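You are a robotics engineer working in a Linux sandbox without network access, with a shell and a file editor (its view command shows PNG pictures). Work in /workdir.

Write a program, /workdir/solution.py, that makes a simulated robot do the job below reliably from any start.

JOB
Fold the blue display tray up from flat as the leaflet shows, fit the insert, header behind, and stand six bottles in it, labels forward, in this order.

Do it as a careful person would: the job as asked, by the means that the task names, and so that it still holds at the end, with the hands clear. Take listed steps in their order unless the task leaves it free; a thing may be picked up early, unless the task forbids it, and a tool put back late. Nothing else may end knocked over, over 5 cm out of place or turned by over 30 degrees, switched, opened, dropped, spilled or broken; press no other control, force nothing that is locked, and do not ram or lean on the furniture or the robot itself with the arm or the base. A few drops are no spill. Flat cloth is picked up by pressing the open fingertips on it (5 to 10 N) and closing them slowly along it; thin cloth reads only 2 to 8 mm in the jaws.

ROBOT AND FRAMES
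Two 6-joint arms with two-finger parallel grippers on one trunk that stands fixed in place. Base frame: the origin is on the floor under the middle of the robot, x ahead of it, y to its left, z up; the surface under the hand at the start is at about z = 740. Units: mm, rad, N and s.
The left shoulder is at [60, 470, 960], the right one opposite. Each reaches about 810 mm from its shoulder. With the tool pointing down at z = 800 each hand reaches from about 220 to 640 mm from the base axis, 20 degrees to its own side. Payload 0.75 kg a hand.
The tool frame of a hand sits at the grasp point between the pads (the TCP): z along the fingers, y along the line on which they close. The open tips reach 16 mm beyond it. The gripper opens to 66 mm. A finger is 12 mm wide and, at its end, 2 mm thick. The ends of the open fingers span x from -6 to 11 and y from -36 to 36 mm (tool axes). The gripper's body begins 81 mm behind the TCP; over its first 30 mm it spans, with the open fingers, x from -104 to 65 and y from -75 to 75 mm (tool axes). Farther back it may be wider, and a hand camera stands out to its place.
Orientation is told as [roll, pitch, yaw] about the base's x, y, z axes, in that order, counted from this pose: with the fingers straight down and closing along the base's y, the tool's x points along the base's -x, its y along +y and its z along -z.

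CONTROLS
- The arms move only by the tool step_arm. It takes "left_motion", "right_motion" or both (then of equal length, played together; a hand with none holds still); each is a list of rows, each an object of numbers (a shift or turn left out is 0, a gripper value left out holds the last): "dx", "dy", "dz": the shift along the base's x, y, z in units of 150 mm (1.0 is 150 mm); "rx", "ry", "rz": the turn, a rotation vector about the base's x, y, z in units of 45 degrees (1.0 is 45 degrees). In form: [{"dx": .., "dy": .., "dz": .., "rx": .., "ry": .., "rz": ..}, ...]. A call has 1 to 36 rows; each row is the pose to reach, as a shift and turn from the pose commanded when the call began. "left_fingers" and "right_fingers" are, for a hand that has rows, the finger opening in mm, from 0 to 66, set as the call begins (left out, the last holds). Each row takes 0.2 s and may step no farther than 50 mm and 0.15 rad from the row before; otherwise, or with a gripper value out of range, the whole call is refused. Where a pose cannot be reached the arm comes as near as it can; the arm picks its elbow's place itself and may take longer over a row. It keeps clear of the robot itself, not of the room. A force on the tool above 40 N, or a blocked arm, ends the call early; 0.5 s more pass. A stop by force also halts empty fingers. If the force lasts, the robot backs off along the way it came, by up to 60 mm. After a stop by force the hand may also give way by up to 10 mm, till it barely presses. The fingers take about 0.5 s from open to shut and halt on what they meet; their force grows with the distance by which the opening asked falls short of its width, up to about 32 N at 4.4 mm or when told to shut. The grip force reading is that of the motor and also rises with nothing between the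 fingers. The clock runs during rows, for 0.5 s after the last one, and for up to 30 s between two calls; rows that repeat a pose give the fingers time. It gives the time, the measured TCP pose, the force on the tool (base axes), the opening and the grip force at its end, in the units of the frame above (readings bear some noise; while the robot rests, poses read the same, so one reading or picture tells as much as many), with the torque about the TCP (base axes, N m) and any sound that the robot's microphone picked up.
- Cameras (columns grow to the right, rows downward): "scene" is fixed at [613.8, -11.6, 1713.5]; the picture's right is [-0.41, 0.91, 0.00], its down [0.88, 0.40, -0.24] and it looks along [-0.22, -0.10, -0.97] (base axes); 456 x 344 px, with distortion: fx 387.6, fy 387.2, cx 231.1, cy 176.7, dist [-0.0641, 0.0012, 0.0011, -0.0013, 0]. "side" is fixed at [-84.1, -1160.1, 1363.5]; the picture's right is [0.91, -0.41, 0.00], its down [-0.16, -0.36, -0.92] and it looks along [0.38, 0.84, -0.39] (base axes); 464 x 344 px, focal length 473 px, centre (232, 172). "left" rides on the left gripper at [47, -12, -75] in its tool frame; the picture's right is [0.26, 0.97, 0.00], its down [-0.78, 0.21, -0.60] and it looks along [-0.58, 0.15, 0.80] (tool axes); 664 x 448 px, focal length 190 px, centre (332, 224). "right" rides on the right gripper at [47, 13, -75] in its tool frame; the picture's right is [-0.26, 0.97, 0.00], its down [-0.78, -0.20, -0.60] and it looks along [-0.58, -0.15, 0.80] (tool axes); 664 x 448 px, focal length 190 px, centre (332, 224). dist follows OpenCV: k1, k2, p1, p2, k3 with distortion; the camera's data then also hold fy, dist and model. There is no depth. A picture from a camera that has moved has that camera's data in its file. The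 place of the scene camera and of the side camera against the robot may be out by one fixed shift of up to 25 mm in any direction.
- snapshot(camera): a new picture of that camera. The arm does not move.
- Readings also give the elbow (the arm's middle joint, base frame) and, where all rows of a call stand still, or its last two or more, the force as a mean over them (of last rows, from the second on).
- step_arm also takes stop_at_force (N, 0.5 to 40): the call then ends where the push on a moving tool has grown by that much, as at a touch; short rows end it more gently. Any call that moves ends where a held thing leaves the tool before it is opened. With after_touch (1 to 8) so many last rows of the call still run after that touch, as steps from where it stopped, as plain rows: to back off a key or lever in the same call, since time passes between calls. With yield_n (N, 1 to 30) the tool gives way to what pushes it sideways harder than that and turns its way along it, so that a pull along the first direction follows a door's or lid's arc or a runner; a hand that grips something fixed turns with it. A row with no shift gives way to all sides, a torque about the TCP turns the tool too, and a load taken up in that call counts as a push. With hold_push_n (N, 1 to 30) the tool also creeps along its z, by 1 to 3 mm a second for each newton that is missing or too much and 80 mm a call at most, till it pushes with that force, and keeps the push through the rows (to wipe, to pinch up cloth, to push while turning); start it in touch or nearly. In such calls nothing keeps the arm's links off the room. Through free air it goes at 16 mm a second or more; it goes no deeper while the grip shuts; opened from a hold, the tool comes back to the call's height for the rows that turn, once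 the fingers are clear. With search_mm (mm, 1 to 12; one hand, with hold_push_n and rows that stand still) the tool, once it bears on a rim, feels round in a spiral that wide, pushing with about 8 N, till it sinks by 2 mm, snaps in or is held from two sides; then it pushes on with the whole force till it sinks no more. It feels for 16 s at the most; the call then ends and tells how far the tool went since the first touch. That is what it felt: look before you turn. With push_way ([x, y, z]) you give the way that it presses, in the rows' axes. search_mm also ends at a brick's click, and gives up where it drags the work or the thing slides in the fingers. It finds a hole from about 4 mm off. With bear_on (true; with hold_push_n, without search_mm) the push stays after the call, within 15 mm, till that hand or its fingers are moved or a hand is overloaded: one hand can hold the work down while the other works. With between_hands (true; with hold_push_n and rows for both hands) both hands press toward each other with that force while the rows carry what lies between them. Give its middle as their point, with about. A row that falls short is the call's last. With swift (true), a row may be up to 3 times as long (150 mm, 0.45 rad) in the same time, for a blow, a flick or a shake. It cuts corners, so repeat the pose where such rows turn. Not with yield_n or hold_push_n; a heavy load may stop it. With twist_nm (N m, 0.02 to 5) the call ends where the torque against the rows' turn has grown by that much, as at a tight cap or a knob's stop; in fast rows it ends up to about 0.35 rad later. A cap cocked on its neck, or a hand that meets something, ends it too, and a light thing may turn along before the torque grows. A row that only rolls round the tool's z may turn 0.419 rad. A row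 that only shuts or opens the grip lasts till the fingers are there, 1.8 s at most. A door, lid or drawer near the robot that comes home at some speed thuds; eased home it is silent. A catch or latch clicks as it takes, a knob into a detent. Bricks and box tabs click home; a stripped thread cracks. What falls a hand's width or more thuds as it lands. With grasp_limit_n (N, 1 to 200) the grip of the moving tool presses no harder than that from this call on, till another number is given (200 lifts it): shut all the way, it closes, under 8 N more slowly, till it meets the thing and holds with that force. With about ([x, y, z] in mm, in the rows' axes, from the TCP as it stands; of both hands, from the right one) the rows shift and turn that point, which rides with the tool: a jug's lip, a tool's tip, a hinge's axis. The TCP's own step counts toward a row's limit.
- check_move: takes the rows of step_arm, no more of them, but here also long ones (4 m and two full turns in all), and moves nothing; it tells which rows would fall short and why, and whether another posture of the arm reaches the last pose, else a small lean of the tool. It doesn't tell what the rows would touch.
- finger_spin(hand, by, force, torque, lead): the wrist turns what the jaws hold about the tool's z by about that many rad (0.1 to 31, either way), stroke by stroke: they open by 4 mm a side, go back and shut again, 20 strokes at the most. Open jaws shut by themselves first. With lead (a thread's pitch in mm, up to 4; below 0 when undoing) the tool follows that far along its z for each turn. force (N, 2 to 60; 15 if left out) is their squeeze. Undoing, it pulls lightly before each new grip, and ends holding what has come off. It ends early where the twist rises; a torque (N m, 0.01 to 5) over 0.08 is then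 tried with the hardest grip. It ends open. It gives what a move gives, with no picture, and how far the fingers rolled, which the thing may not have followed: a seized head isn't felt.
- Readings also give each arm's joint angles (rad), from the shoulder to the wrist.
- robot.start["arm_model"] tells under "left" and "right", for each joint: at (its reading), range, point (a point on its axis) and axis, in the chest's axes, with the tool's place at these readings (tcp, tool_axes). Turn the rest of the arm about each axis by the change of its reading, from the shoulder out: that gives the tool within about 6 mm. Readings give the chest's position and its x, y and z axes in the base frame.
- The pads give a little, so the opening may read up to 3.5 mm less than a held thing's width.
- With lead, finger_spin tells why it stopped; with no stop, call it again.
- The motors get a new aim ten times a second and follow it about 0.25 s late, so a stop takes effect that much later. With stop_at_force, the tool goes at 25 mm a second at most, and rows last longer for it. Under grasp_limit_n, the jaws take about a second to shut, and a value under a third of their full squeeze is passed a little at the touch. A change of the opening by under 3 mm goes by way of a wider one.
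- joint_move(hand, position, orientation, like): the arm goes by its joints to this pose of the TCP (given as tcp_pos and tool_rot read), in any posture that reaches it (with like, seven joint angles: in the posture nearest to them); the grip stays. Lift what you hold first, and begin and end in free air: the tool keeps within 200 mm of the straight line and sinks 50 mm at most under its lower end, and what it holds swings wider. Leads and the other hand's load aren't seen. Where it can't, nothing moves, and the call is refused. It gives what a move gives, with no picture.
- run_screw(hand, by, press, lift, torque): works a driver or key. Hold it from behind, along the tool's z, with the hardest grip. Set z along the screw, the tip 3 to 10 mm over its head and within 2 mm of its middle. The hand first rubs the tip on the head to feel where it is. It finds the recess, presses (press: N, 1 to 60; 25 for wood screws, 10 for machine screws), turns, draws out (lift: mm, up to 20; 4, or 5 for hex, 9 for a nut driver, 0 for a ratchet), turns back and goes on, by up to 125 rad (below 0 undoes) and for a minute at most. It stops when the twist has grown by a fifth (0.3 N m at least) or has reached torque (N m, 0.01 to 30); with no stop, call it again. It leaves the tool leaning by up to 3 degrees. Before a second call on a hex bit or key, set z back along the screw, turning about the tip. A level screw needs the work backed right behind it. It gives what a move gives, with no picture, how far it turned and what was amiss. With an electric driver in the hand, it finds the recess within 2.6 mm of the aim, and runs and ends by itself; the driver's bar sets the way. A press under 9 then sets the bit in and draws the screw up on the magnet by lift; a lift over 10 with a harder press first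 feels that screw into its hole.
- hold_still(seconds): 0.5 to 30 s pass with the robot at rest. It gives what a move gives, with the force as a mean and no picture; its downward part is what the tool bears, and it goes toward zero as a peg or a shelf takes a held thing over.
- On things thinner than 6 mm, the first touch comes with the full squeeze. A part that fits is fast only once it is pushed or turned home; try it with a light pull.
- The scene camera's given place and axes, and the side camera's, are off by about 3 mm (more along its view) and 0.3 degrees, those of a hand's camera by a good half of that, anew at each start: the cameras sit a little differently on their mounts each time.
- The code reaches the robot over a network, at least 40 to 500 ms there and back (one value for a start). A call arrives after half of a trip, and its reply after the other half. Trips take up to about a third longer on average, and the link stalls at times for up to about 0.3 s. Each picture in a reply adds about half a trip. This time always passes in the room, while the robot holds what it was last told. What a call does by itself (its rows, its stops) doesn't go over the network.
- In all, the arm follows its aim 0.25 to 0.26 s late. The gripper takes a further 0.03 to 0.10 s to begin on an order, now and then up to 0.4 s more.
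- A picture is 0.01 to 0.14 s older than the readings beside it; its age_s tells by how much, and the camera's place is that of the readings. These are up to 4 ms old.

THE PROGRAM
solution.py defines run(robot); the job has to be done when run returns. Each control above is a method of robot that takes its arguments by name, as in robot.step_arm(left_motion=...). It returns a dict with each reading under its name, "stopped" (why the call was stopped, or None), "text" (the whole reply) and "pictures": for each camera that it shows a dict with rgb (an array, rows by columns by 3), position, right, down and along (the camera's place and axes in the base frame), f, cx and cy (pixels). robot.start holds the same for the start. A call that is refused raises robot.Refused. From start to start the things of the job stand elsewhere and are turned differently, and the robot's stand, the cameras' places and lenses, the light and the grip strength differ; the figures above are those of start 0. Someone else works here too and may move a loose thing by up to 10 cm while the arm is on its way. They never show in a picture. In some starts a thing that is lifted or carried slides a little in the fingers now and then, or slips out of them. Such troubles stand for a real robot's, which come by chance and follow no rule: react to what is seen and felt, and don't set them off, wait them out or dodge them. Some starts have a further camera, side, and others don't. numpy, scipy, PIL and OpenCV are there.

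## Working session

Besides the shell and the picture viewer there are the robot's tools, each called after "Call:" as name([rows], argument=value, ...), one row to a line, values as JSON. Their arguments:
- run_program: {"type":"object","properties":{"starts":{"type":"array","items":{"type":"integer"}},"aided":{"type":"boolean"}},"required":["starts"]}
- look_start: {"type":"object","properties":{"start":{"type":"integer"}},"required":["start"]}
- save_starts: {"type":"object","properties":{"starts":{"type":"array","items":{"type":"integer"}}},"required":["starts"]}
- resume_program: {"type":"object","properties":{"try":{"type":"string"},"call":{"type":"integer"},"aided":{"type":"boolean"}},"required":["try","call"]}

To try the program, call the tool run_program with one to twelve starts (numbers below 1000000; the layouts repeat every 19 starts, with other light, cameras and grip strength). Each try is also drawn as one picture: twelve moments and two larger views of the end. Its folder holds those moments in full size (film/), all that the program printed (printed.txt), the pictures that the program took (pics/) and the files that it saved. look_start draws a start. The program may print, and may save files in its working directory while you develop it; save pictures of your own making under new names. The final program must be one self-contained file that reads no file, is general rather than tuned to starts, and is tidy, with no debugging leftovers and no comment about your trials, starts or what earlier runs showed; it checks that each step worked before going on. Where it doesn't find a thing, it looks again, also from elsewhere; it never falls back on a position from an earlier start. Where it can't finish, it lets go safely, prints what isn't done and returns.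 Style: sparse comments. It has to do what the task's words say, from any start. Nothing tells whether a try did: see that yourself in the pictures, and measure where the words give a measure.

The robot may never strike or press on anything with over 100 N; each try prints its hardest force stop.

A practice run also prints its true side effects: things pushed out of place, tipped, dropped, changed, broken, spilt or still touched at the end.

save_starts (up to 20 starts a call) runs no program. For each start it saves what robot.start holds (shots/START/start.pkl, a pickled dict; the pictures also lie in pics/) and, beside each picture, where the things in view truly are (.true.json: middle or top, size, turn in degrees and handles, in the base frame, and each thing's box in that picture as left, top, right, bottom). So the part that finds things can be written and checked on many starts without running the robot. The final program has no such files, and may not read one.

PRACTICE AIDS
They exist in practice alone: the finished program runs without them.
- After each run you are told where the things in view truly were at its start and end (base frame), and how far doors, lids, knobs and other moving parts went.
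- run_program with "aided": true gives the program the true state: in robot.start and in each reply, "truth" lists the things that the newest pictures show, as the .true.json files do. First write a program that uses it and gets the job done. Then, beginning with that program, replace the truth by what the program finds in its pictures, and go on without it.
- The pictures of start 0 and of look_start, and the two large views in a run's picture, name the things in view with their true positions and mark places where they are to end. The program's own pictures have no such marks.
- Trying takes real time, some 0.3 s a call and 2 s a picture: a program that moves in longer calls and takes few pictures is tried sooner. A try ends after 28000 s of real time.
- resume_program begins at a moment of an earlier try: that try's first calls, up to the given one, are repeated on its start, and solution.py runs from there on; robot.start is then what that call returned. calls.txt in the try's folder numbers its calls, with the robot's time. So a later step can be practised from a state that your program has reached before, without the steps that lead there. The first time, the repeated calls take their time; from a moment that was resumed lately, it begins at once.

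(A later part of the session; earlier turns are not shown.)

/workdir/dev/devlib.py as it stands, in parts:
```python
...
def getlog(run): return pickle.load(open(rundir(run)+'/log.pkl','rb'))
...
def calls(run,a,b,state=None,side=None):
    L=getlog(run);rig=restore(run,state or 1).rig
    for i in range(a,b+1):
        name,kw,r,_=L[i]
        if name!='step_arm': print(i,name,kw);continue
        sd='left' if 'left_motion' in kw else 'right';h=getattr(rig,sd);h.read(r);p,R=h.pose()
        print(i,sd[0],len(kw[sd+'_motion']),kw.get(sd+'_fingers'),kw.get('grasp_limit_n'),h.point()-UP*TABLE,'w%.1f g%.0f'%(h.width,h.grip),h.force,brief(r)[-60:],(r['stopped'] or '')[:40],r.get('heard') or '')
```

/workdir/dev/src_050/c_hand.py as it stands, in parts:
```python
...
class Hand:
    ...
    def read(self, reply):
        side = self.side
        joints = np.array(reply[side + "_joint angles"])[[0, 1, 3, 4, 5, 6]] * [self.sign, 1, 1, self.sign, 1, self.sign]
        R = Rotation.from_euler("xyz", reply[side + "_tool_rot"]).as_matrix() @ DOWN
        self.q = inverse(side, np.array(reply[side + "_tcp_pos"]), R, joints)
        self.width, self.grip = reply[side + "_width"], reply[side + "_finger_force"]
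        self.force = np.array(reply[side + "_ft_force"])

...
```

```bash
cd /workdir; N=6 ./brief
```

```text
== runs/054_start100 ## step 11 call 605 cpu 46
the bottles: the insert is not where it was
   FAIL at 567 [('fill', 2009), ('stand_in', 1740)]
== runs/054_start101 ## step 8 call 423 cpu 60
   !! 431  ['right hand out of reach, approached as far as the arm can: row 11 (row 11: the arm would meet the other arm; short by 12.0 mm and ']
the right end: the right arm fell short
   FAIL at 431 [('<lambda>', 2052), ('end', 1986), ('hold', 1277), ('settled', 1135), ('drag', 1112), ('slide', 1101), ('move', 928)]
the right end: the right end sprang open
   FAIL at 477 [('<lambda>', 2052), ('end', 1994), ('lock_end', 1422)]
the right end: the right end sprang open
== runs/054_start102 ## step 11 call 669 cpu 57
   !! 365  ['right hand out of reach, approached as far as the arm can: row 10 (row 10: the arm would meet the other arm; short by 4.0 mm and 0']
the right end: the right arm fell short
   FAIL at 365 [('<lambda>', 2052), ('end', 1986), ('hold', 1277), ('settled', 1135), ('drag', 1112), ('slide', 1101), ('move', 928)]
   !! 404 stopped in row 2 (right hand): the force on the tool passed its limit at 40 N (t []
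the right end: stopped in row 2 (right hand): the force on the tool passed its limit at 40 N (the readings are from after the stop); the commanded pose is now the measure
   FAIL at 404 [('<lambda>', 2052), ('end', 1991), ('close_end', 1376), ('squeeze_end', 1395), ('brush', 1349), ('move', 925)]
== runs/054_start103 ## step 4 call 168 cpu 29
   !! 58 stopped in row 8 (left hand): the held thing left the tool; the commanded pose i []
moving the bottles aside: stopped in row 8 (left hand): the held thing left the tool; the commanded pose is now the measured one
   FAIL at 58 [('clear_bottles', 1945), ('clear_away', 1660), ('park', 1654), ('set_down', 1630), ('bring', 1607), ('carry', 1599), ('move', 925)]
the back wall: the left arm cannot reach [474. -14. 756.]
   FAIL at 202 [('<lambda>', 2048), ('raise_wall', 1260), ('pinch_up', 1177), ('catch', 1166), ('land', 1161), ('move', 906), ('plan', 368)]
the back wall: the left arm cannot reach [476. -14. 759.]
== runs/054_start104 ## step 10 call 507 cpu 65
the bottles: the grip missed a bottle's cap
   FAIL at 517 [('fill', 2009), ('stand_in', 1720), ('pick_by_label', 1708), ('pick', 1570), ('grasp', 1566)]
the bottles: the grip missed a bottle's cap
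   FAIL at 537 [('fill', 2009), ('stand_in', 1720), ('pick_by_label', 1708), ('pick', 1570), ('grasp', 1566)]
the bottles: a bottle does not go into its hole
   FAIL at 620 [('fill', 2009), ('stand_in', 1758)]
== runs/054_start105 ## step 8 call 357 cpu 37
   !! 365  ['right hand out of reach, approached as far as the arm can: row 9 (row 9: the arm would meet the other arm; short by 6.0 mm and 0.0']
the right end: the right arm fell short
   FAIL at 365 [('<lambda>', 2052), ('end', 1986), ('hold', 1277), ('settled', 1135), ('drag', 1112), ('slide', 1101), ('move', 928)]
the right end: the right end sprang open
   FAIL at 411 [('<lambda>', 2052), ('end', 1994), ('lock_end', 1422)]
the right end: the right end sprang open
== runs/054_start106 ## step 11 call 651 cpu 56
   !! 348  ['right hand out of reach, approached as far as the arm can: row 10 (row 10: the arm would meet the other arm; short by 3.0 mm and 0']
the right end: the right arm fell short
   FAIL at 348 [('<lambda>', 2052), ('end', 1986), ('hold', 1277), ('settled', 1135), ('drag', 1112), ('slide', 1101), ('move', 928)]
   !! 382 stopped in row 2 (right hand): the held thing left the tool; the commanded pose  []
the right end: the right end sprang open
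   FAIL at 396 [('<lambda>', 2052), ('end', 1994), ('lock_end', 1422)]
== runs/054_start107 ## step 8 call 356 cpu 37
   !! 364  ['right hand out of reach, approached as far as the arm can: row 10 (row 10: the arm would meet the other arm; short by 9.0 mm and 0']
the right end: the right arm fell short
   FAIL at 364 [('<lambda>', 2052), ('end', 1986), ('hold', 1277), ('settled', 1135), ('drag', 1112), ('slide', 1101), ('move', 928)]
the right end: the right end sprang open
   FAIL at 410 [('<lambda>', 2052), ('end', 1994), ('lock_end', 1422)]
the right end: the right end sprang open
== runs/054_start108 ## step 8 call 392 cpu 41
   !! 400  ['right hand out of reach, approached as far as the arm can: row 10 (row 10: the arm would meet the other arm; short by 10.0 mm and ']
the right end: the right arm fell short
   FAIL at 400 [('<lambda>', 2052), ('end', 1986), ('hold', 1277), ('settled', 1135), ('drag', 1112), ('slide', 1101), ('move', 928)]
the right end: the right end sprang open
   FAIL at 446 [('<lambda>', 2052), ('end', 1994), ('lock_end', 1422)]
the right end: the right end sprang open
== runs/054_start109 ## step 8 call 355 cpu 39
   !! 363  ['right hand out of reach, approached as far as the arm can: row 10 (row 10: the arm would meet the other arm; short by 6.0 mm and 0']
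the right end: the right arm fell short
   FAIL at 363 [('<lambda>', 2052), ('end', 1986), ('hold', 1277), ('settled', 1135), ('drag', 1112), ('slide', 1101), ('move', 928)]
the right end: the right end sprang open
   FAIL at 409 [('<lambda>', 2052), ('end', 1994), ('lock_end', 1422)]
the right end: the right end sprang open
== runs/054_start110 ## step 8 call 369 cpu 36
   !! 377  ['right hand out of reach, approached as far as the arm can: row 11 (row 11: the arm would meet the other arm; short by 11.0 mm and ']
the right end: the right arm fell short
   FAIL at 377 [('<lambda>', 2052), ('end', 1986), ('hold', 1277), ('settled', 1135), ('drag', 1112), ('slide', 1101), ('move', 928)]
the right end: the right end sprang open
   FAIL at 423 [('<lambda>', 2052), ('end', 1994), ('lock_end', 1422)]
the right end: the right end sprang open
== runs/054_start111 ## step 11 call 713 cpu 68
   !! 87 stopped in row 9 (left hand): the held thing left the tool; the commanded pose i []
moving the bottles aside: stopped in row 9 (left hand): the held thing left the tool; the commanded pose is now the measured one
   FAIL at 87 [('clear_bottles', 1945), ('clear_away', 1660), ('park', 1654), ('set_down', 1630), ('bring', 1607), ('carry', 1599), ('move', 925)]
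moving the insert aside: the insert is not where it was
   FAIL at 116 [('clear_insert', 1957), ('set_aside', 1865), ('pick', 1824)]
   !! 384  ['right hand out of reach, approached as far as the arm can: row 11 (row 11: the arm would meet the other arm; short by 10.0 mm and ']
```

```bash
cd /workdir; sed -n '/## step 8/,$p' runs/054_start105/out.txt | cut -c1-210 | head -30; python3 - <<'E'
exec(open('/workdir/dev/devlib.py').read())
calls('054_start105',378,398,8)
print()
calls('054_start100',352,385,8) if 0 else None
E
grep -n "## step [78]" runs/054_start100/out.txt
```

```text
## step 8 call 357 cpu 37
360 see 378.4 -84.7 -90.4 b=87.5 f=87.5 lbe=86.3 lfe=82.3 li=90.0 lo=90.0 lt=90.0 rbe=83.6 rfe=83.3 0.0018 | lwt=88 low=89 liw=92 lbe=90 lfe=90 fw=88 bw=86 @384,-85,741 -90 t0
   !! 365  ['right hand out of reach, approached as far as the arm can: row 9 (row 9: the arm would meet the other arm; short by 6.0 mm and 0.0']
the right end: the right arm fell short
   FAIL at 365 [('<lambda>', 2052), ('end', 1986), ('hold', 1277), ('settled', 1135), ('drag', 1112), ('slide', 1101), ('move', 928)]
374 see 355.2 1.3 -89.4 b=87.2 f=88.0 lbe=86.3 lfe=82.3 li=90.0 lo=90.0 lt=90.0 rbe=83.6 rfe=83.3 0.0048 | lwt=88 lbe=90 liw=92 low=89 bw=86 lfe=90 fw=88 rbe=85 @361,1,741 -89 t0
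378 hold 0.8
382 see 351.1 35.5 -89.7 b=87.3 f=88.0 lbe=86.3 lfe=82.3 li=90.0 lo=90.0 lt=90.0 rbe=85.1 rfe=84.5 0.0015 | fw=88 lfe=90 liw=92 lwt=88 low=89 lbe=90 rfe=85 bw=86 @356,35,741 -89 t0
400 squeezed [74.8  3.5] 2.5
402 stroked [71.9  3.1] [ 3.9 -1.6 14.7] rfe=108 fw=90 rbe=85 lfe=90 liw=92 lwt=88 @357,39,741 -90 t0
403 stroked [71.9  2.9] [ 5.2 -0.5 21.5] rfe=108 fw=90 rbe=85 lfe=90 liw=92 lwt=88 @357,39,741 -90 t0
411 see 353.6 38.4 -89.7 b=87.3 f=88.0 lbe=86.3 lfe=82.3 li=90.0 lo=90.0 lt=90.0 rbe=85.1 rfe=84.5 ri=2.7 ro=-2.5 rt=2.6 0.0013 | rfe=87 rbe=85 fw=90 bw=86 lwt=88 @358,38,741 -89 t0
the right end: the right end sprang open
   FAIL at 411 [('<lambda>', 2052), ('end', 1994), ('lock_end', 1422)]
418 see 351.9 37.8 -88.9 b=87.8 f=88.5 lbe=86.3 lfe=82.3 li=90.0 lo=90.0 lt=90.0 rbe=85.1 rfe=84.5 ri=90.0 ro=90.0 rt=90.0 0.0056 | lwt=88 low=89 liw=92 lbe=90 lfe=90 bw=86 fw=90 @358,38,741 -89 t0
422 hold 1.0
426 see 352.2 37.0 -89.6 b=85.5 f=88.0 lbe=86.3 lfe=82.3 li=90.0 lo=90.0 lt=90.0 rbe=84.9 rfe=85.4 ri=-1.5 ro=3.4 rt=-4.4 0.0018 | fw=90 lfe=90 lwt=88 liw=92 low=89 lbe=90 rfe=87 rbe=85 @358,36,743 -90 t2
444 squeezed [72.6  4. ] 3.1
446 stroked [69.4  3.2] [ 5.2 -1.7 12.4] rfe=113 fw=91 rbe=85 lfe=90 liw=92 lwt=88 @357,38,741 -91 t0
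447 stroked [69.4  3. ] [ 5.  -0.3 20.7] rfe=113 fw=91 rbe=85 lfe=90 liw=92 lwt=88 @357,38,741 -91 t0
455 see 352.7 38.4 -90.8 b=85.5 f=88.0 lbe=86.3 lfe=82.3 li=90.0 lo=90.0 lt=90.0 rbe=84.9 rfe=85.4 ri=4.0 ro=-2.8 rt=3.0 0.0028 | rfe=87 rbe=85 fw=90 bw=86 lwt=88 @357,38,741 -90 t0
the right end: the right end sprang open
   FAIL at 455 [('<lambda>', 2052), ('end', 1994), ('lock_end', 1422)]
462 see 351.6 38.3 -89.9 b=87.9 f=88.9 lbe=86.3 lfe=82.3 li=90.0 lo=90.0 lt=90.0 rbe=84.9 rfe=85.4 ri=66.7 ro=35.0 rt=64.9 0.0051 | lwt=88 low=89 liw=91 lbe=90 lfe=90 bw=86 fw=90 @357,38,741 -90 t0
466 hold 0.8
470 see 352.1 38.3 -89.1 b=84.9 f=88.0 lbe=86.3 lfe=82.3 li=90.0 lo=90.0 lt=90.0 rbe=85.0 rfe=85.3 ri=-1.8 ro=3.6 rt=-3.6 0.0021 | fw=90 lfe=90 lwt=88 liw=91 low=89 lbe=90 rfe=87 rbe=85 @358,37,743 -90 t2
488 squeezed [74.   3.5] 2.2
490 stroked [71.7  3. ] [ 0.9 -7.3 15.8] rfe=106 fw=90 rbe=85 lfe=90 liw=91 lwt=88 @357,43,741 -90 t0
491 stroked [71.6  2.9] [ 0.8 -5.6 25.7] rfe=106 fw=90 rbe=85 lfe=90 liw=91 lwt=88 @357,43,741 -90 t0
499 see 353.8 42.7 -89.7 b=84.9 f=88.0 lbe=86.3 lfe=82.3 li=90.0 lo=90.0 lt=90.0 rbe=85.0 rfe=85.3 ri=3.2 ro=-2.8 rt=3.5 0.0022 | rfe=87 rbe=85 fw=89 bw=86 lwt=88 @359,42,741 -89 t0
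378 l 1 0.0 200 [295.2  40.7  27.2] w0.8 g33 [-1.2  2.2  1.5] 0 liw=92 lwt=88 low=89 lbe=90 bw=86 rfe=85 @362,0,742 -89 t0  
379 l 4 None None [290.5  74.4  27.3] w0.8 g33 [ 1.9 -4.7 -3. ]  liw=92 lwt=88 low=89 lbe=90 bw=86 rfe=85 @357,33,742 -90 t0  
380 l 1 None None [288.9  76.2  25.9] w0.8 g33 [ 0.2 -0.8  3.2]  liw=92 lwt=88 low=89 lbe=90 bw=86 rfe=85 @356,35,741 -89 t0  
381 r 19 66.0 200 [320.  -46.4 122.7] w65.9 g0 [-1.8 -3.3 -0.2]  liw=92 lwt=88 low=89 lbe=90 rfe=85 bw=86 @356,35,741 -89 t0  
382 snapshot {'camera': 'right'}
383 r 18 0.0 200 [ 322.6 -143.3   55.1] w0.3 g26 [0.1 0.7 1.8] fw=88 lfe=90 liw=92 lwt=88 low=89 @356,35,741 -90 t0  
384 r 3 None None [ 323.9 -143.     7.4] w0.3 g26 [-1.9 -1.1  2.1] fw=88 lfe=90 liw=92 lwt=88 low=89 @356,35,741 -90 t0  
385 r 2 None None [ 326.4 -139.2    3.4] w0.3 g25 [-3.2 -4.6  7.5] fw=88 lfe=90 liw=92 lwt=88 low=89 @356,36,741 -90 t0  
386 r 2 None None [ 326.5 -139.1    3.3] w0.3 g26 [-2.3 -4.8  6.8] fw=88 lfe=90 liw=92 lwt=88 low=89 @356,36,741 -90 t0  
387 r 2 None None [ 326.6 -138.9    3.3] w0.3 g26 [-3.9 -4.2  7.4] fw=88 lfe=90 liw=92 lwt=88 low=89 @356,36,741 -90 t0  
388 l 2 None None [289.7  77.   34.2] w0.8 g32 [ 3.1 -3.  -4. ] lfe=90 rwt=5 liw=92 lwt=88 row=-16 low=89 @357,35,750 -90 t2  
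389 r 3 None None [ 330.  -118.4    4.2] w0.3 g26 [-2.1 -4.6  5. ]  fw=88 lfe=90 row=-9 liw=92 lwt=88 low=89 @358,37,749 -89 t0  
390 r 1 None None [ 325.7 -112.5    9.9] w0.3 g26 [ 0.2 -0.1 -2.3] fw=88 lfe=90 row=-4 rfe=85 liw=92 lwt=88 @358,37,751 -89 t0  
391 l 1 None None [289.7  81.3  26. ] w0.8 g33 [-4.5  7.4 16.1] fw=89 lfe=90 liw=92 lwt=88 rfe=85 @357,41,741 -89 t0  
392 r 5 None None [324.7 -90.2  46.4] w0.3 g26 [-0.6 -0.1 -2.7] fw=89 lfe=90 rfe=85 liw=92 lwt=88 @357,41,741 -89 t0  
393 r 2 50.0 None [324.5 -87.3  45.2] w50.0 g0 [-0.9 -1.4  2.4] fw=89 lfe=90 rfe=85 liw=92 lwt=88 @357,40,741 -89 t0  
394 r 7 None None [323.4 -42.3  57.5] w50.0 g0 [-1.8 -2.5  1.4]  fw=89 lfe=90 liw=92 lwt=88 low=89 rbe=85 @357,40,741 -89 t0  
395 r 5 None None [323.5 -11.8  42.5] w50.0 g0 [-1.6 -3.7  1.9]  fw=89 lfe=90 rbe=85 liw=92 lwt=88 low=89 @357,40,741 -89 t0  
396 r 5 42.0 None [323.3 -11.   33.6] w42.0 g1 [-2.1 -3.3  0.9]  fw=89 lfe=90 rbe=85 liw=92 lwt=88 low=89 @357,39,741 -89 t0  
397 r 6 36.0 None [323.6 -11.4  25.2] w36.1 g1 [-1.3 -4.8  1.7]  fw=89 lfe=90 rbe=85 liw=92 lwt=88 low=89 @357,39,741 -89 t0  
398 r 4 26.0 None [324.4 -15.2  17. ] w26.1 g0 [-1.8 -4.7  2. ]  fw=89 lfe=90 rbe=85 liw=92 lwt=88 low=89 @358,39,741 -89 t0  

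109:## step 7 call 334 cpu 35
122:## step 8 call 393 cpu 39
```

```bash
cd /workdir; python3 - <<'E'
exec(open('/workdir/dev/devlib.py').read())
L=getlog('054_start105');print([l for l in L[365][2]['text'].split('\n') if 'reach' in l or 'command' in l]);print(len(L[365][1]['right_motion']))
calls('054_start105',361,372,8)
E
sed -n '/## step 4/,$p' runs/054_start103/out.txt | cut -c1-170 | head -24; grep -h "!!" runs/054*/out.txt | grep -v "click\|would meet" | cut -c1-150
```

```text
['right hand out of reach, approached as far as the arm can: row 9 (row 9: the arm would meet the other arm; short by 6.0 mm and 0.017 rad)']
13
361 r 13 0.0 200 [382.2 -79.4  71.4] w0.1 g25 [0.5 0.6 1.4] wt=88 liw=92 low=89 lbe=90 lfe=90 rbe=85 @384,-85,741 -90 t0  
362 r 4 None None [380.4 -80.9   9.2] w0.1 g25 [0.1 1.7 1.1] iw=92 low=89 lwt=88 lbe=90 lfe=90 rbe=85 @384,-85,741 -90 t0  
363 r 1 None None [382.4 -80.    3.8] w0.1 g26 [-2.6 -3.5  2. ] iw=92 low=89 lwt=88 lbe=90 lfe=90 rbe=85 @385,-85,741 -90 t0  
364 r 1 None None [382.7 -79.8   3.3] w0.1 g25 [ 1.1  1.5 16.5] iw=92 low=89 lwt=88 lbe=90 lfe=90 rbe=85 @385,-85,741 -90 t0  
365 r 13 None None [387.7 -28.    4. ] w0.1 g26 [ -5.4 -21.3  18.2] iw=92 low=89 lwt=88 lbe=90 lfe=90 rbe=85 @389,-35,741 -90 t0  
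366 l 3 66.0 200 [398.9  64.9 126.1] w65.7 g1 [-2.8  4.6  0.6] iw=92 low=89 lwt=88 lbe=90 lfe=90 rbe=85 @377,-18,741 -90 t0  
367 l 3 None None [402.1  62.5 182.3] w65.7 g0 [ 0.   1.  -2.7] iw=92 low=89 lwt=88 lbe=90 lfe=90 rbe=85 @377,-17,741 -90 t0  
368 r 3 14.1 200 [342.8  23.8   5.2] w14.3 g0 [-3.1 -5.6  2.5] 2 lfe=90 low=89 lwt=88 bw=86 lbe=90 rfe=85 @361,1,741 -89 t0  
369 r 3 None None [338.1  12.   36.8] w14.3 g0 [  0.9  -0.8 -12.1] 8 liw=92 lfe=90 bw=86 low=89 lbe=90 rfe=85 @361,1,741 -89 t0  
370 l 21 66.0 200 [248.7 557.9 211. ] w65.7 g0 [-2.3 -1.4 -0.5] 8 liw=92 low=89 lfe=90 bw=86 lbe=90 rfe=85 @361,1,741 -89 t0  
371 r 22 66.0 200 [ 215.6 -532.1  209.1] w65.9 g0 [-0.6  0.8 -0.8]  @361,1,741 -89 t0  
372 r 11 None None [ 293.8 -269.6  168.6] w65.9 g0 [-1.9 -0.7 -1.2] rfe=85 rbe=85 fw=88 bw=86 lwt=88 @361,1,741 -89 t0  
## step 4 call 168 cpu 29
170 see 390.4 -87.5 -94.0 b=-2.5 0.0037 |  @390,-82,741 -93 t0
183 caught [43.4  4.3] 52.4
184 pinched [47.6  3.2] 62.3
187 rolled 0.62 [20.9 28.9] 44.4
193 see 392.6 -89.4 -93.6 b=-2.4 0.0049 |  @392,-84,741 -93 t0
the back wall: the left arm cannot reach [474. -14. 756.]
   FAIL at 202 [('<lambda>', 2048), ('raise_wall', 1260), ('pinch_up', 1177), ('catch', 1166), ('land', 1161), ('move', 906), ('plan', 368)]
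208 see 393.9 -89.5 -93.5 b=-3.2 0.0036 |  @393,-84,741 -92 t0
the back wall: the left arm cannot reach [476. -14. 759.]
   FAIL at 215 [('<lambda>', 2048), ('raise_wall', 1260), ('pinch_up', 1177), ('catch', 1166), ('land', 1160), ('place', 938), ('move', 906), ('plan', 368)]
222 see 393.5 -89.1 -93.4 b=-2.8 0.0036 |  @393,-83,741 -93 t0
the back wall: the left arm cannot reach [475. -13. 756.]
   FAIL at 231 [('<lambda>', 2048), ('raise_wall', 1260), ('pinch_up', 1177), ('catch', 1166), ('land', 1161), ('move', 906), ('plan', 368)]
238 see 395.3 -88.9 -93.2 b=-2.2 0.0044 |  @395,-83,741 -92 t0
the back wall: the left arm cannot reach [477. -13. 759.]
   FAIL at 245 [('<lambda>', 2048), ('raise_wall', 1260), ('pinch_up', 1177), ('catch', 1166), ('land', 1160), ('place', 938), ('move', 906), ('plan', 368)]
252 see 396.7 -89.3 -93.5 b=-3.0 0.0036 |  @396,-83,741 -92 t0
the back wall: the left arm cannot reach [478. -14. 769.]
   FAIL at 258 [('<lambda>', 2048), ('raise_wall', 1260), ('pinch_up', 1177), ('catch', 1166), ('land', 1159), ('move', 906), ('plan', 368)]
266 see 396.3 -89.0 -93.1 b=-1.9 0.0041 |  @396,-84,741 -92 t0
the back wall: the left arm cannot reach [478. -13. 759.]
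   FAIL at 273 [('<lambda>', 2048), ('raise_wall', 1260), ('pinch_up', 1177), ('catch', 1166), ('land', 1160), ('place', 938), ('move', 906), ('plan', 368)]
280 see 396.4 -88.6 -93.0 b=-2.5 0.0044 |  @396,-83,741 -92 t0
   !! 404 stopped in row 2 (right hand): the force on the tool passed its limit at 40 N (t []
   !! 58 stopped in row 8 (left hand): the held thing left the tool; the commanded pose i []
   !! 382 stopped in row 2 (right hand): the held thing left the tool; the commanded pose  []
   !! 87 stopped in row 9 (left hand): the held thing left the tool; the commanded pose i []
   !! 467 stopped in row 2 (right hand): the force on the tool passed its limit at 40 N (t []
```

```bash
cd /workdir; sed -n '/## step 10/,$p' runs/054_start104/out.txt | cut -c1-150 | sed 's/array//g' | head -110
```

```text
## step 10 call 507 cpu 65
509 insert 8.5 5.6 -90.0 [353.7  39.3 741.6]
511 hover [-17.6   8.1   0. ]
513 hover [-3.4  2.8  0. ]
517 picked 0.1 23.5
the bottles: the grip missed a bottle's cap
   FAIL at 517 [('fill', 2009), ('stand_in', 1720), ('pick_by_label', 1708), ('pick', 1570), ('grasp', 1566)]
523 insert 8.7 5.8 -90.0 [354.7  38.3 741.6]
527 lying []
527 survey 4 0
529 survey 6 0
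531 hover [-10.6   8.    0. ]
533 hover [-0.5  1.5  0. ]
537 picked 0.1 25.4
the bottles: the grip missed a bottle's cap
   FAIL at 537 [('fill', 2009), ('stand_in', 1720), ('pick_by_label', 1708), ('pick', 1570), ('grasp', 1566)]
543 insert 8.2 5.9 -90.0 [354.6  38.6 741.6]
547 lying []
547 survey 4 0
549 survey 6 0
551 hover [-8.8  7.6  0. ]
553 hover [ 3.7 -9.5  0. ]
555 hover [ 6. -4.  0.]
559 picked 26.9 33.2
562 tilt 0.056 0.055 0.018
562 grip 0.056 0.000 [-2.4  0.  13.1] [-2.4  0.  13.1]
562 hole 0 [-3.1  4.2 -0. ] 4.9 3
566 entered 2.3 [ 1.4 -0.5]
567 seated 4.1
570 stands [ 1.5 -0.2  0. ] 0.04
572 hover [-8.1  3.   0. ]
574 hover [ 4.6 -7.2  0. ]
576 hover [10.1 -1.2  0. ]
579 hover [-4.8 10.3  0. ]
581 hover [-4.5  0.9  0. ]
585 picked 27.1 32.6
588 tilt 0.078 0.084 0.042
588 grip 0.078 0.000 [-5.1  0.1 10.7] [-5.1  0.1 10.7]
588 hole 3 [-1.4  0.5 -0. ] 2.3 -7
591 entered 1.5 [ 0.8 -1.9]
592 seated 3.2
595 stands [ 1.  -0.9  0. ] 0.05
597 hover [-3.6  2.8  0. ]
599 hover [0.6 2.7 0. ]
603 picked 27.0 32.6
606 tilt 0.090 0.091 0.021
606 grip 0.090 0.000 [-5.9  0.3 10.1] [-5.9  0.3 10.1]
606 hole 1 [-4.   0.7 -0. ] 1.9 -9
609 entered 8.2 [5.9 0.1]
611 tilt 0.099 0.105 -0.008
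611 grip 0.099 0.000 [ 1.1 -0.  -1.9] [ 1.1 -0.  -1.9]
611 hole 1 [-0.2 -0.3 -0. ] 1.7 -3
614 entered 11.8 [11.7 -1.2]
616 tilt 0.110 0.092 0.018
616 grip 0.110 0.000 [0.6 0.8 4.7] [0.6 0.8 4.7]
616 hole 1 [ 0.1  0.1 -0. ] 1.7 None
619 entered 7.9 [2.6 0.1]
the bottles: a bottle does not go into its hole
   FAIL at 620 [('fill', 2009), ('stand_in', 1758)]
623 tilt 0.115 0.124 0.045
623 grip 0.115 0.000 [ 1.8 -0.  -5. ] [ 1.8 -0.  -5. ]
625 down 0.475152446598166
629 hover [-20.7   5.    0. ]
635 insert 6.7 3.9 -90.1 [351.5  40.2 741.6]
639 lying []
639 survey 3 0
641 survey 4 0
643 hover [-11.9   8.    0. ]
645 hover [-0.2 -4.6  0. ]
649 picked 0.1 24.1
the bottles: the grip missed a bottle's cap
   FAIL at 649 [('fill', 2009), ('stand_in', 1720), ('pick_by_label', 1708), ('pick', 1570), ('grasp', 1566)]
655 insert 7.0 3.8 -90.0 [351.1  40.6 741.6]
659 lying []
659 survey 3 0
661 survey 4 0
663 hover [-12.4   8.4   0. ]
665 hover [ 0.7 -4.5  0. ]
669 picked 0.1 25.7
the bottles: the grip missed a bottle's cap
   FAIL at 669 [('fill', 2009), ('stand_in', 1720), ('pick_by_label', 1708), ('pick', 1570), ('grasp', 1566)]
675 insert 6.7 3.8 -90.1 [351.1  40.4 741.6]
679 lying []
679 survey 3 0
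681 survey 4 0
683 hover [-11.6   7.2   0. ]
685 hover [-0.1 -4.   0. ]
689 picked 0.0 24.9
the bottles: the grip missed a bottle's cap
   FAIL at 689 [('fill', 2009), ('stand_in', 1720), ('pick_by_label', 1708), ('pick', 1570), ('grasp', 1566)]
695 insert 7.2 3.7 -90.1 [351.7  40.5 741.6]
699 lying []
699 survey 2 0
701 lying [(([370.1, 338. , 757.5]), -2, -0.14)]
701 survey 3 0
703 survey 4 0
705 hover [-12.9   5.7   0. ]
707 hover [ 2.4 -5.5  0. ]
711 picked 0.0 25.2
the bottles: the grip missed a bottle's cap
   FAIL at 711 [('fill', 2009), ('stand_in', 1720), ('pick_by_label', 1708), ('pick', 1570), ('grasp', 1566)]
717 insert 6.9 3.9 -90.1 [351.1  40.4 741.6]
721 lying []
721 survey 2 0
723 lying [(([369.9, 337.6, 757.5]), -2, -0.11)]
723 survey 3 0
725 lying []
725 survey 3 0
727 lying [(([378.3, 335.9, 757.5]), 2, 0.66)]
727 survey 3 0
```

```bash
cd /workdir; grep -E " (cal|sight) " runs/054_start104/out.txt | cut -c1-170 | sed -n '1,24p'; sed -n '/## step 1 /,/## step 2 /p' runs/054_start104/out.txt | grep -E "hover|grip|down" | cut -c1-60 | paste - - - - | cut -c1-220;  for d in runs/054*; do echo $d $(grep -E " grip " $d/out.txt | grep -v "insert\|missed" | sed 's/.*\[ *\(\S*\) \+\(\S*\) \+\(\S*\) *\] \[.*/\3/' | tr '\n' ' '); done
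```

```text
5 sight right [ 462.8 -154.2   -1.5] 0.98
5 cal 1 471.6 -133.0 -83.1  [0.1]
7 sight right [ 469.  -133.4   -1.4] 0.99
7 cal 1 469.4 -129.0 -82.8  [0.6 0.4]
9 sight right [ 469.8 -129.2   -1.4] 0.99
9 cal 1 469.2 -131.5 -81.1  [0.8 0.7 0.6]
12 sight left [ 471.8 -121.6   -1.4] 0.99
12 cal 1 470.8 -136.2 -80.4  [0.9 0.8 0.3 0.2]
14 sight left [ 475.8 -136.4   -1.4] 0.91
14 cal 1 471.8 -138.2 -80.1  [0.9 0.8 0.3 0.2 0.2]
16 sight left [ 472.7 -138.7   -1.4] 0.99
16 cal 1 471.7 -138.1 -79.9  [0.9 0.8 0.3 0.2 0.3 0.2]
157 sight right [384.3 -87.1  -1.5] 0.99
157 cal 2 383.4 -88.3 -88.0  [1.1 0.9 0.3 0.2 0.4 0.2 0.3]
159 sight right [384.9 -88.7  -1.5] 0.99
159 cal 2 386.3 -87.6 -88.1  [0.7 0.8 0.9 0.3 0.4 0.2 0.3 0.8]
161 sight right [386.9 -89.1  -1.5] 0.99
161 cal 2 386.3 -87.7 -88.2  [0.8 0.7 0.9 0.3 0.4 0.3 0.3 1.  0.6]
164 sight left [381.4 -65.5  -1.5] 0.99
164 cal 2 383.9 -79.6 -88.0  [0.7 0.9 0.8 1.1 2.1 1.6 0.6 1.  0.9 3. ]
166 sight left [393.5 -75.5  -1.5] 0.98
166 cal 2 383.1 -81.2 -88.1  [0.8 1.  0.6 1.6 2.5 2.3 0.7 1.3 0.7 3.6 1.7]
168 sight left [381.7 -82.1  -1.5] 0.99
168 cal 2 382.9 -81.5 -88.2  [0.7 1.  0.6 1.8 2.7 2.2 0.8 1.3 0.7 3.7 2.2 1.5]
25 hover [-0.7 -0.3  0. ]	32 grip 0.092 0.000 [-1.3  0.3  3. ] [-1.3  0.3  3. ]	34 down 2.1672251374925118	38 hover [-0.3  0.1  0. ]
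40 hover [-0.6 -0.5  0. ]	46 grip 0.095 0.000 [-1.   0.3  0.7] [-1.   0.3  0.7]	48 down 2.3888331288972857	52 hover [0.8 0.7 0. ]
54 hover [0.1 0.6 0. ]	60 grip 0.157 0.000 [-1.9 -1.9  5.2] [-1.9 -1.9  5.2]	62 down 8.111002399079716	66 hover [10.4 -7.1  0. ]
68 hover [-0.3  0.5  0. ]	74 grip 0.157 0.000 [-1.7  0.2 -0.8] [-1.7  0.2 -0.8]	76 down 4.26731347305736	80 hover [ 0.3 -0.3  0. ]
82 hover [ 0.3 -1.   0. ]	88 grip 0.081 0.000 [0.8 0.1 0.3] [0.8 0.1 0.3]	90 down 4.064745679442378	94 hover [ 1.9 -2.5  0. ]
96 hover [ 0.1 -0.   0. ]	102 grip 0.135 0.000 [-1.3 -0.   0.2] [-1.3 -0.   0.2]	104 down 3.1070235250458893	108 hover [-0.6 -1.   0. ]
runs/054_start100 2.7 1.7 6.5 0.1 0.8 -2.1 3.2 -0. 0.4 1. 1.5 2.1 -0.2 0.5
runs/054_start101 2.4 4. -0. 0.6 0.1 0.2
runs/054_start102 3.9 0.8 2.9 0.6 2.8 1.3 0.6 1. 0.9 3.7 2.8 5.5 2.1 1.3
runs/054_start103 3.4 0.3 0.4 0.7 -2.8 0.8
runs/054_start104 3. 0.7 5.2 -0.8 0.3 0.2 13.1 10.7 10.1 -1.9 4.7 -5. 8.2 -3.7 1. -2.2
runs/054_start105 3.2 2.2 1.7 2.3 0.8 -2.1
runs/054_start106 2.5 4.3 1.9 1.5 -0.5 2. 1.6 0.2 1.7 1.1 1.7 0. 1.
runs/054_start107 3.3 2.7 -0. -0. 1.4 -1.5
runs/054_start108 1.4 -0.1 0.8 2.2 2.8 -2.5
runs/054_start109 18.3 3.6 2.5 1.7 1.7 3.
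runs/054_start110 0.3 0.1 -0.3 12.1 -1. -3.2
runs/054_start111 -0.5 -0.3 -1.3 -0.1 -0.6 -1. 2.1 -1.1 -0.2 0.7 2.8 -0.5 0.6
```

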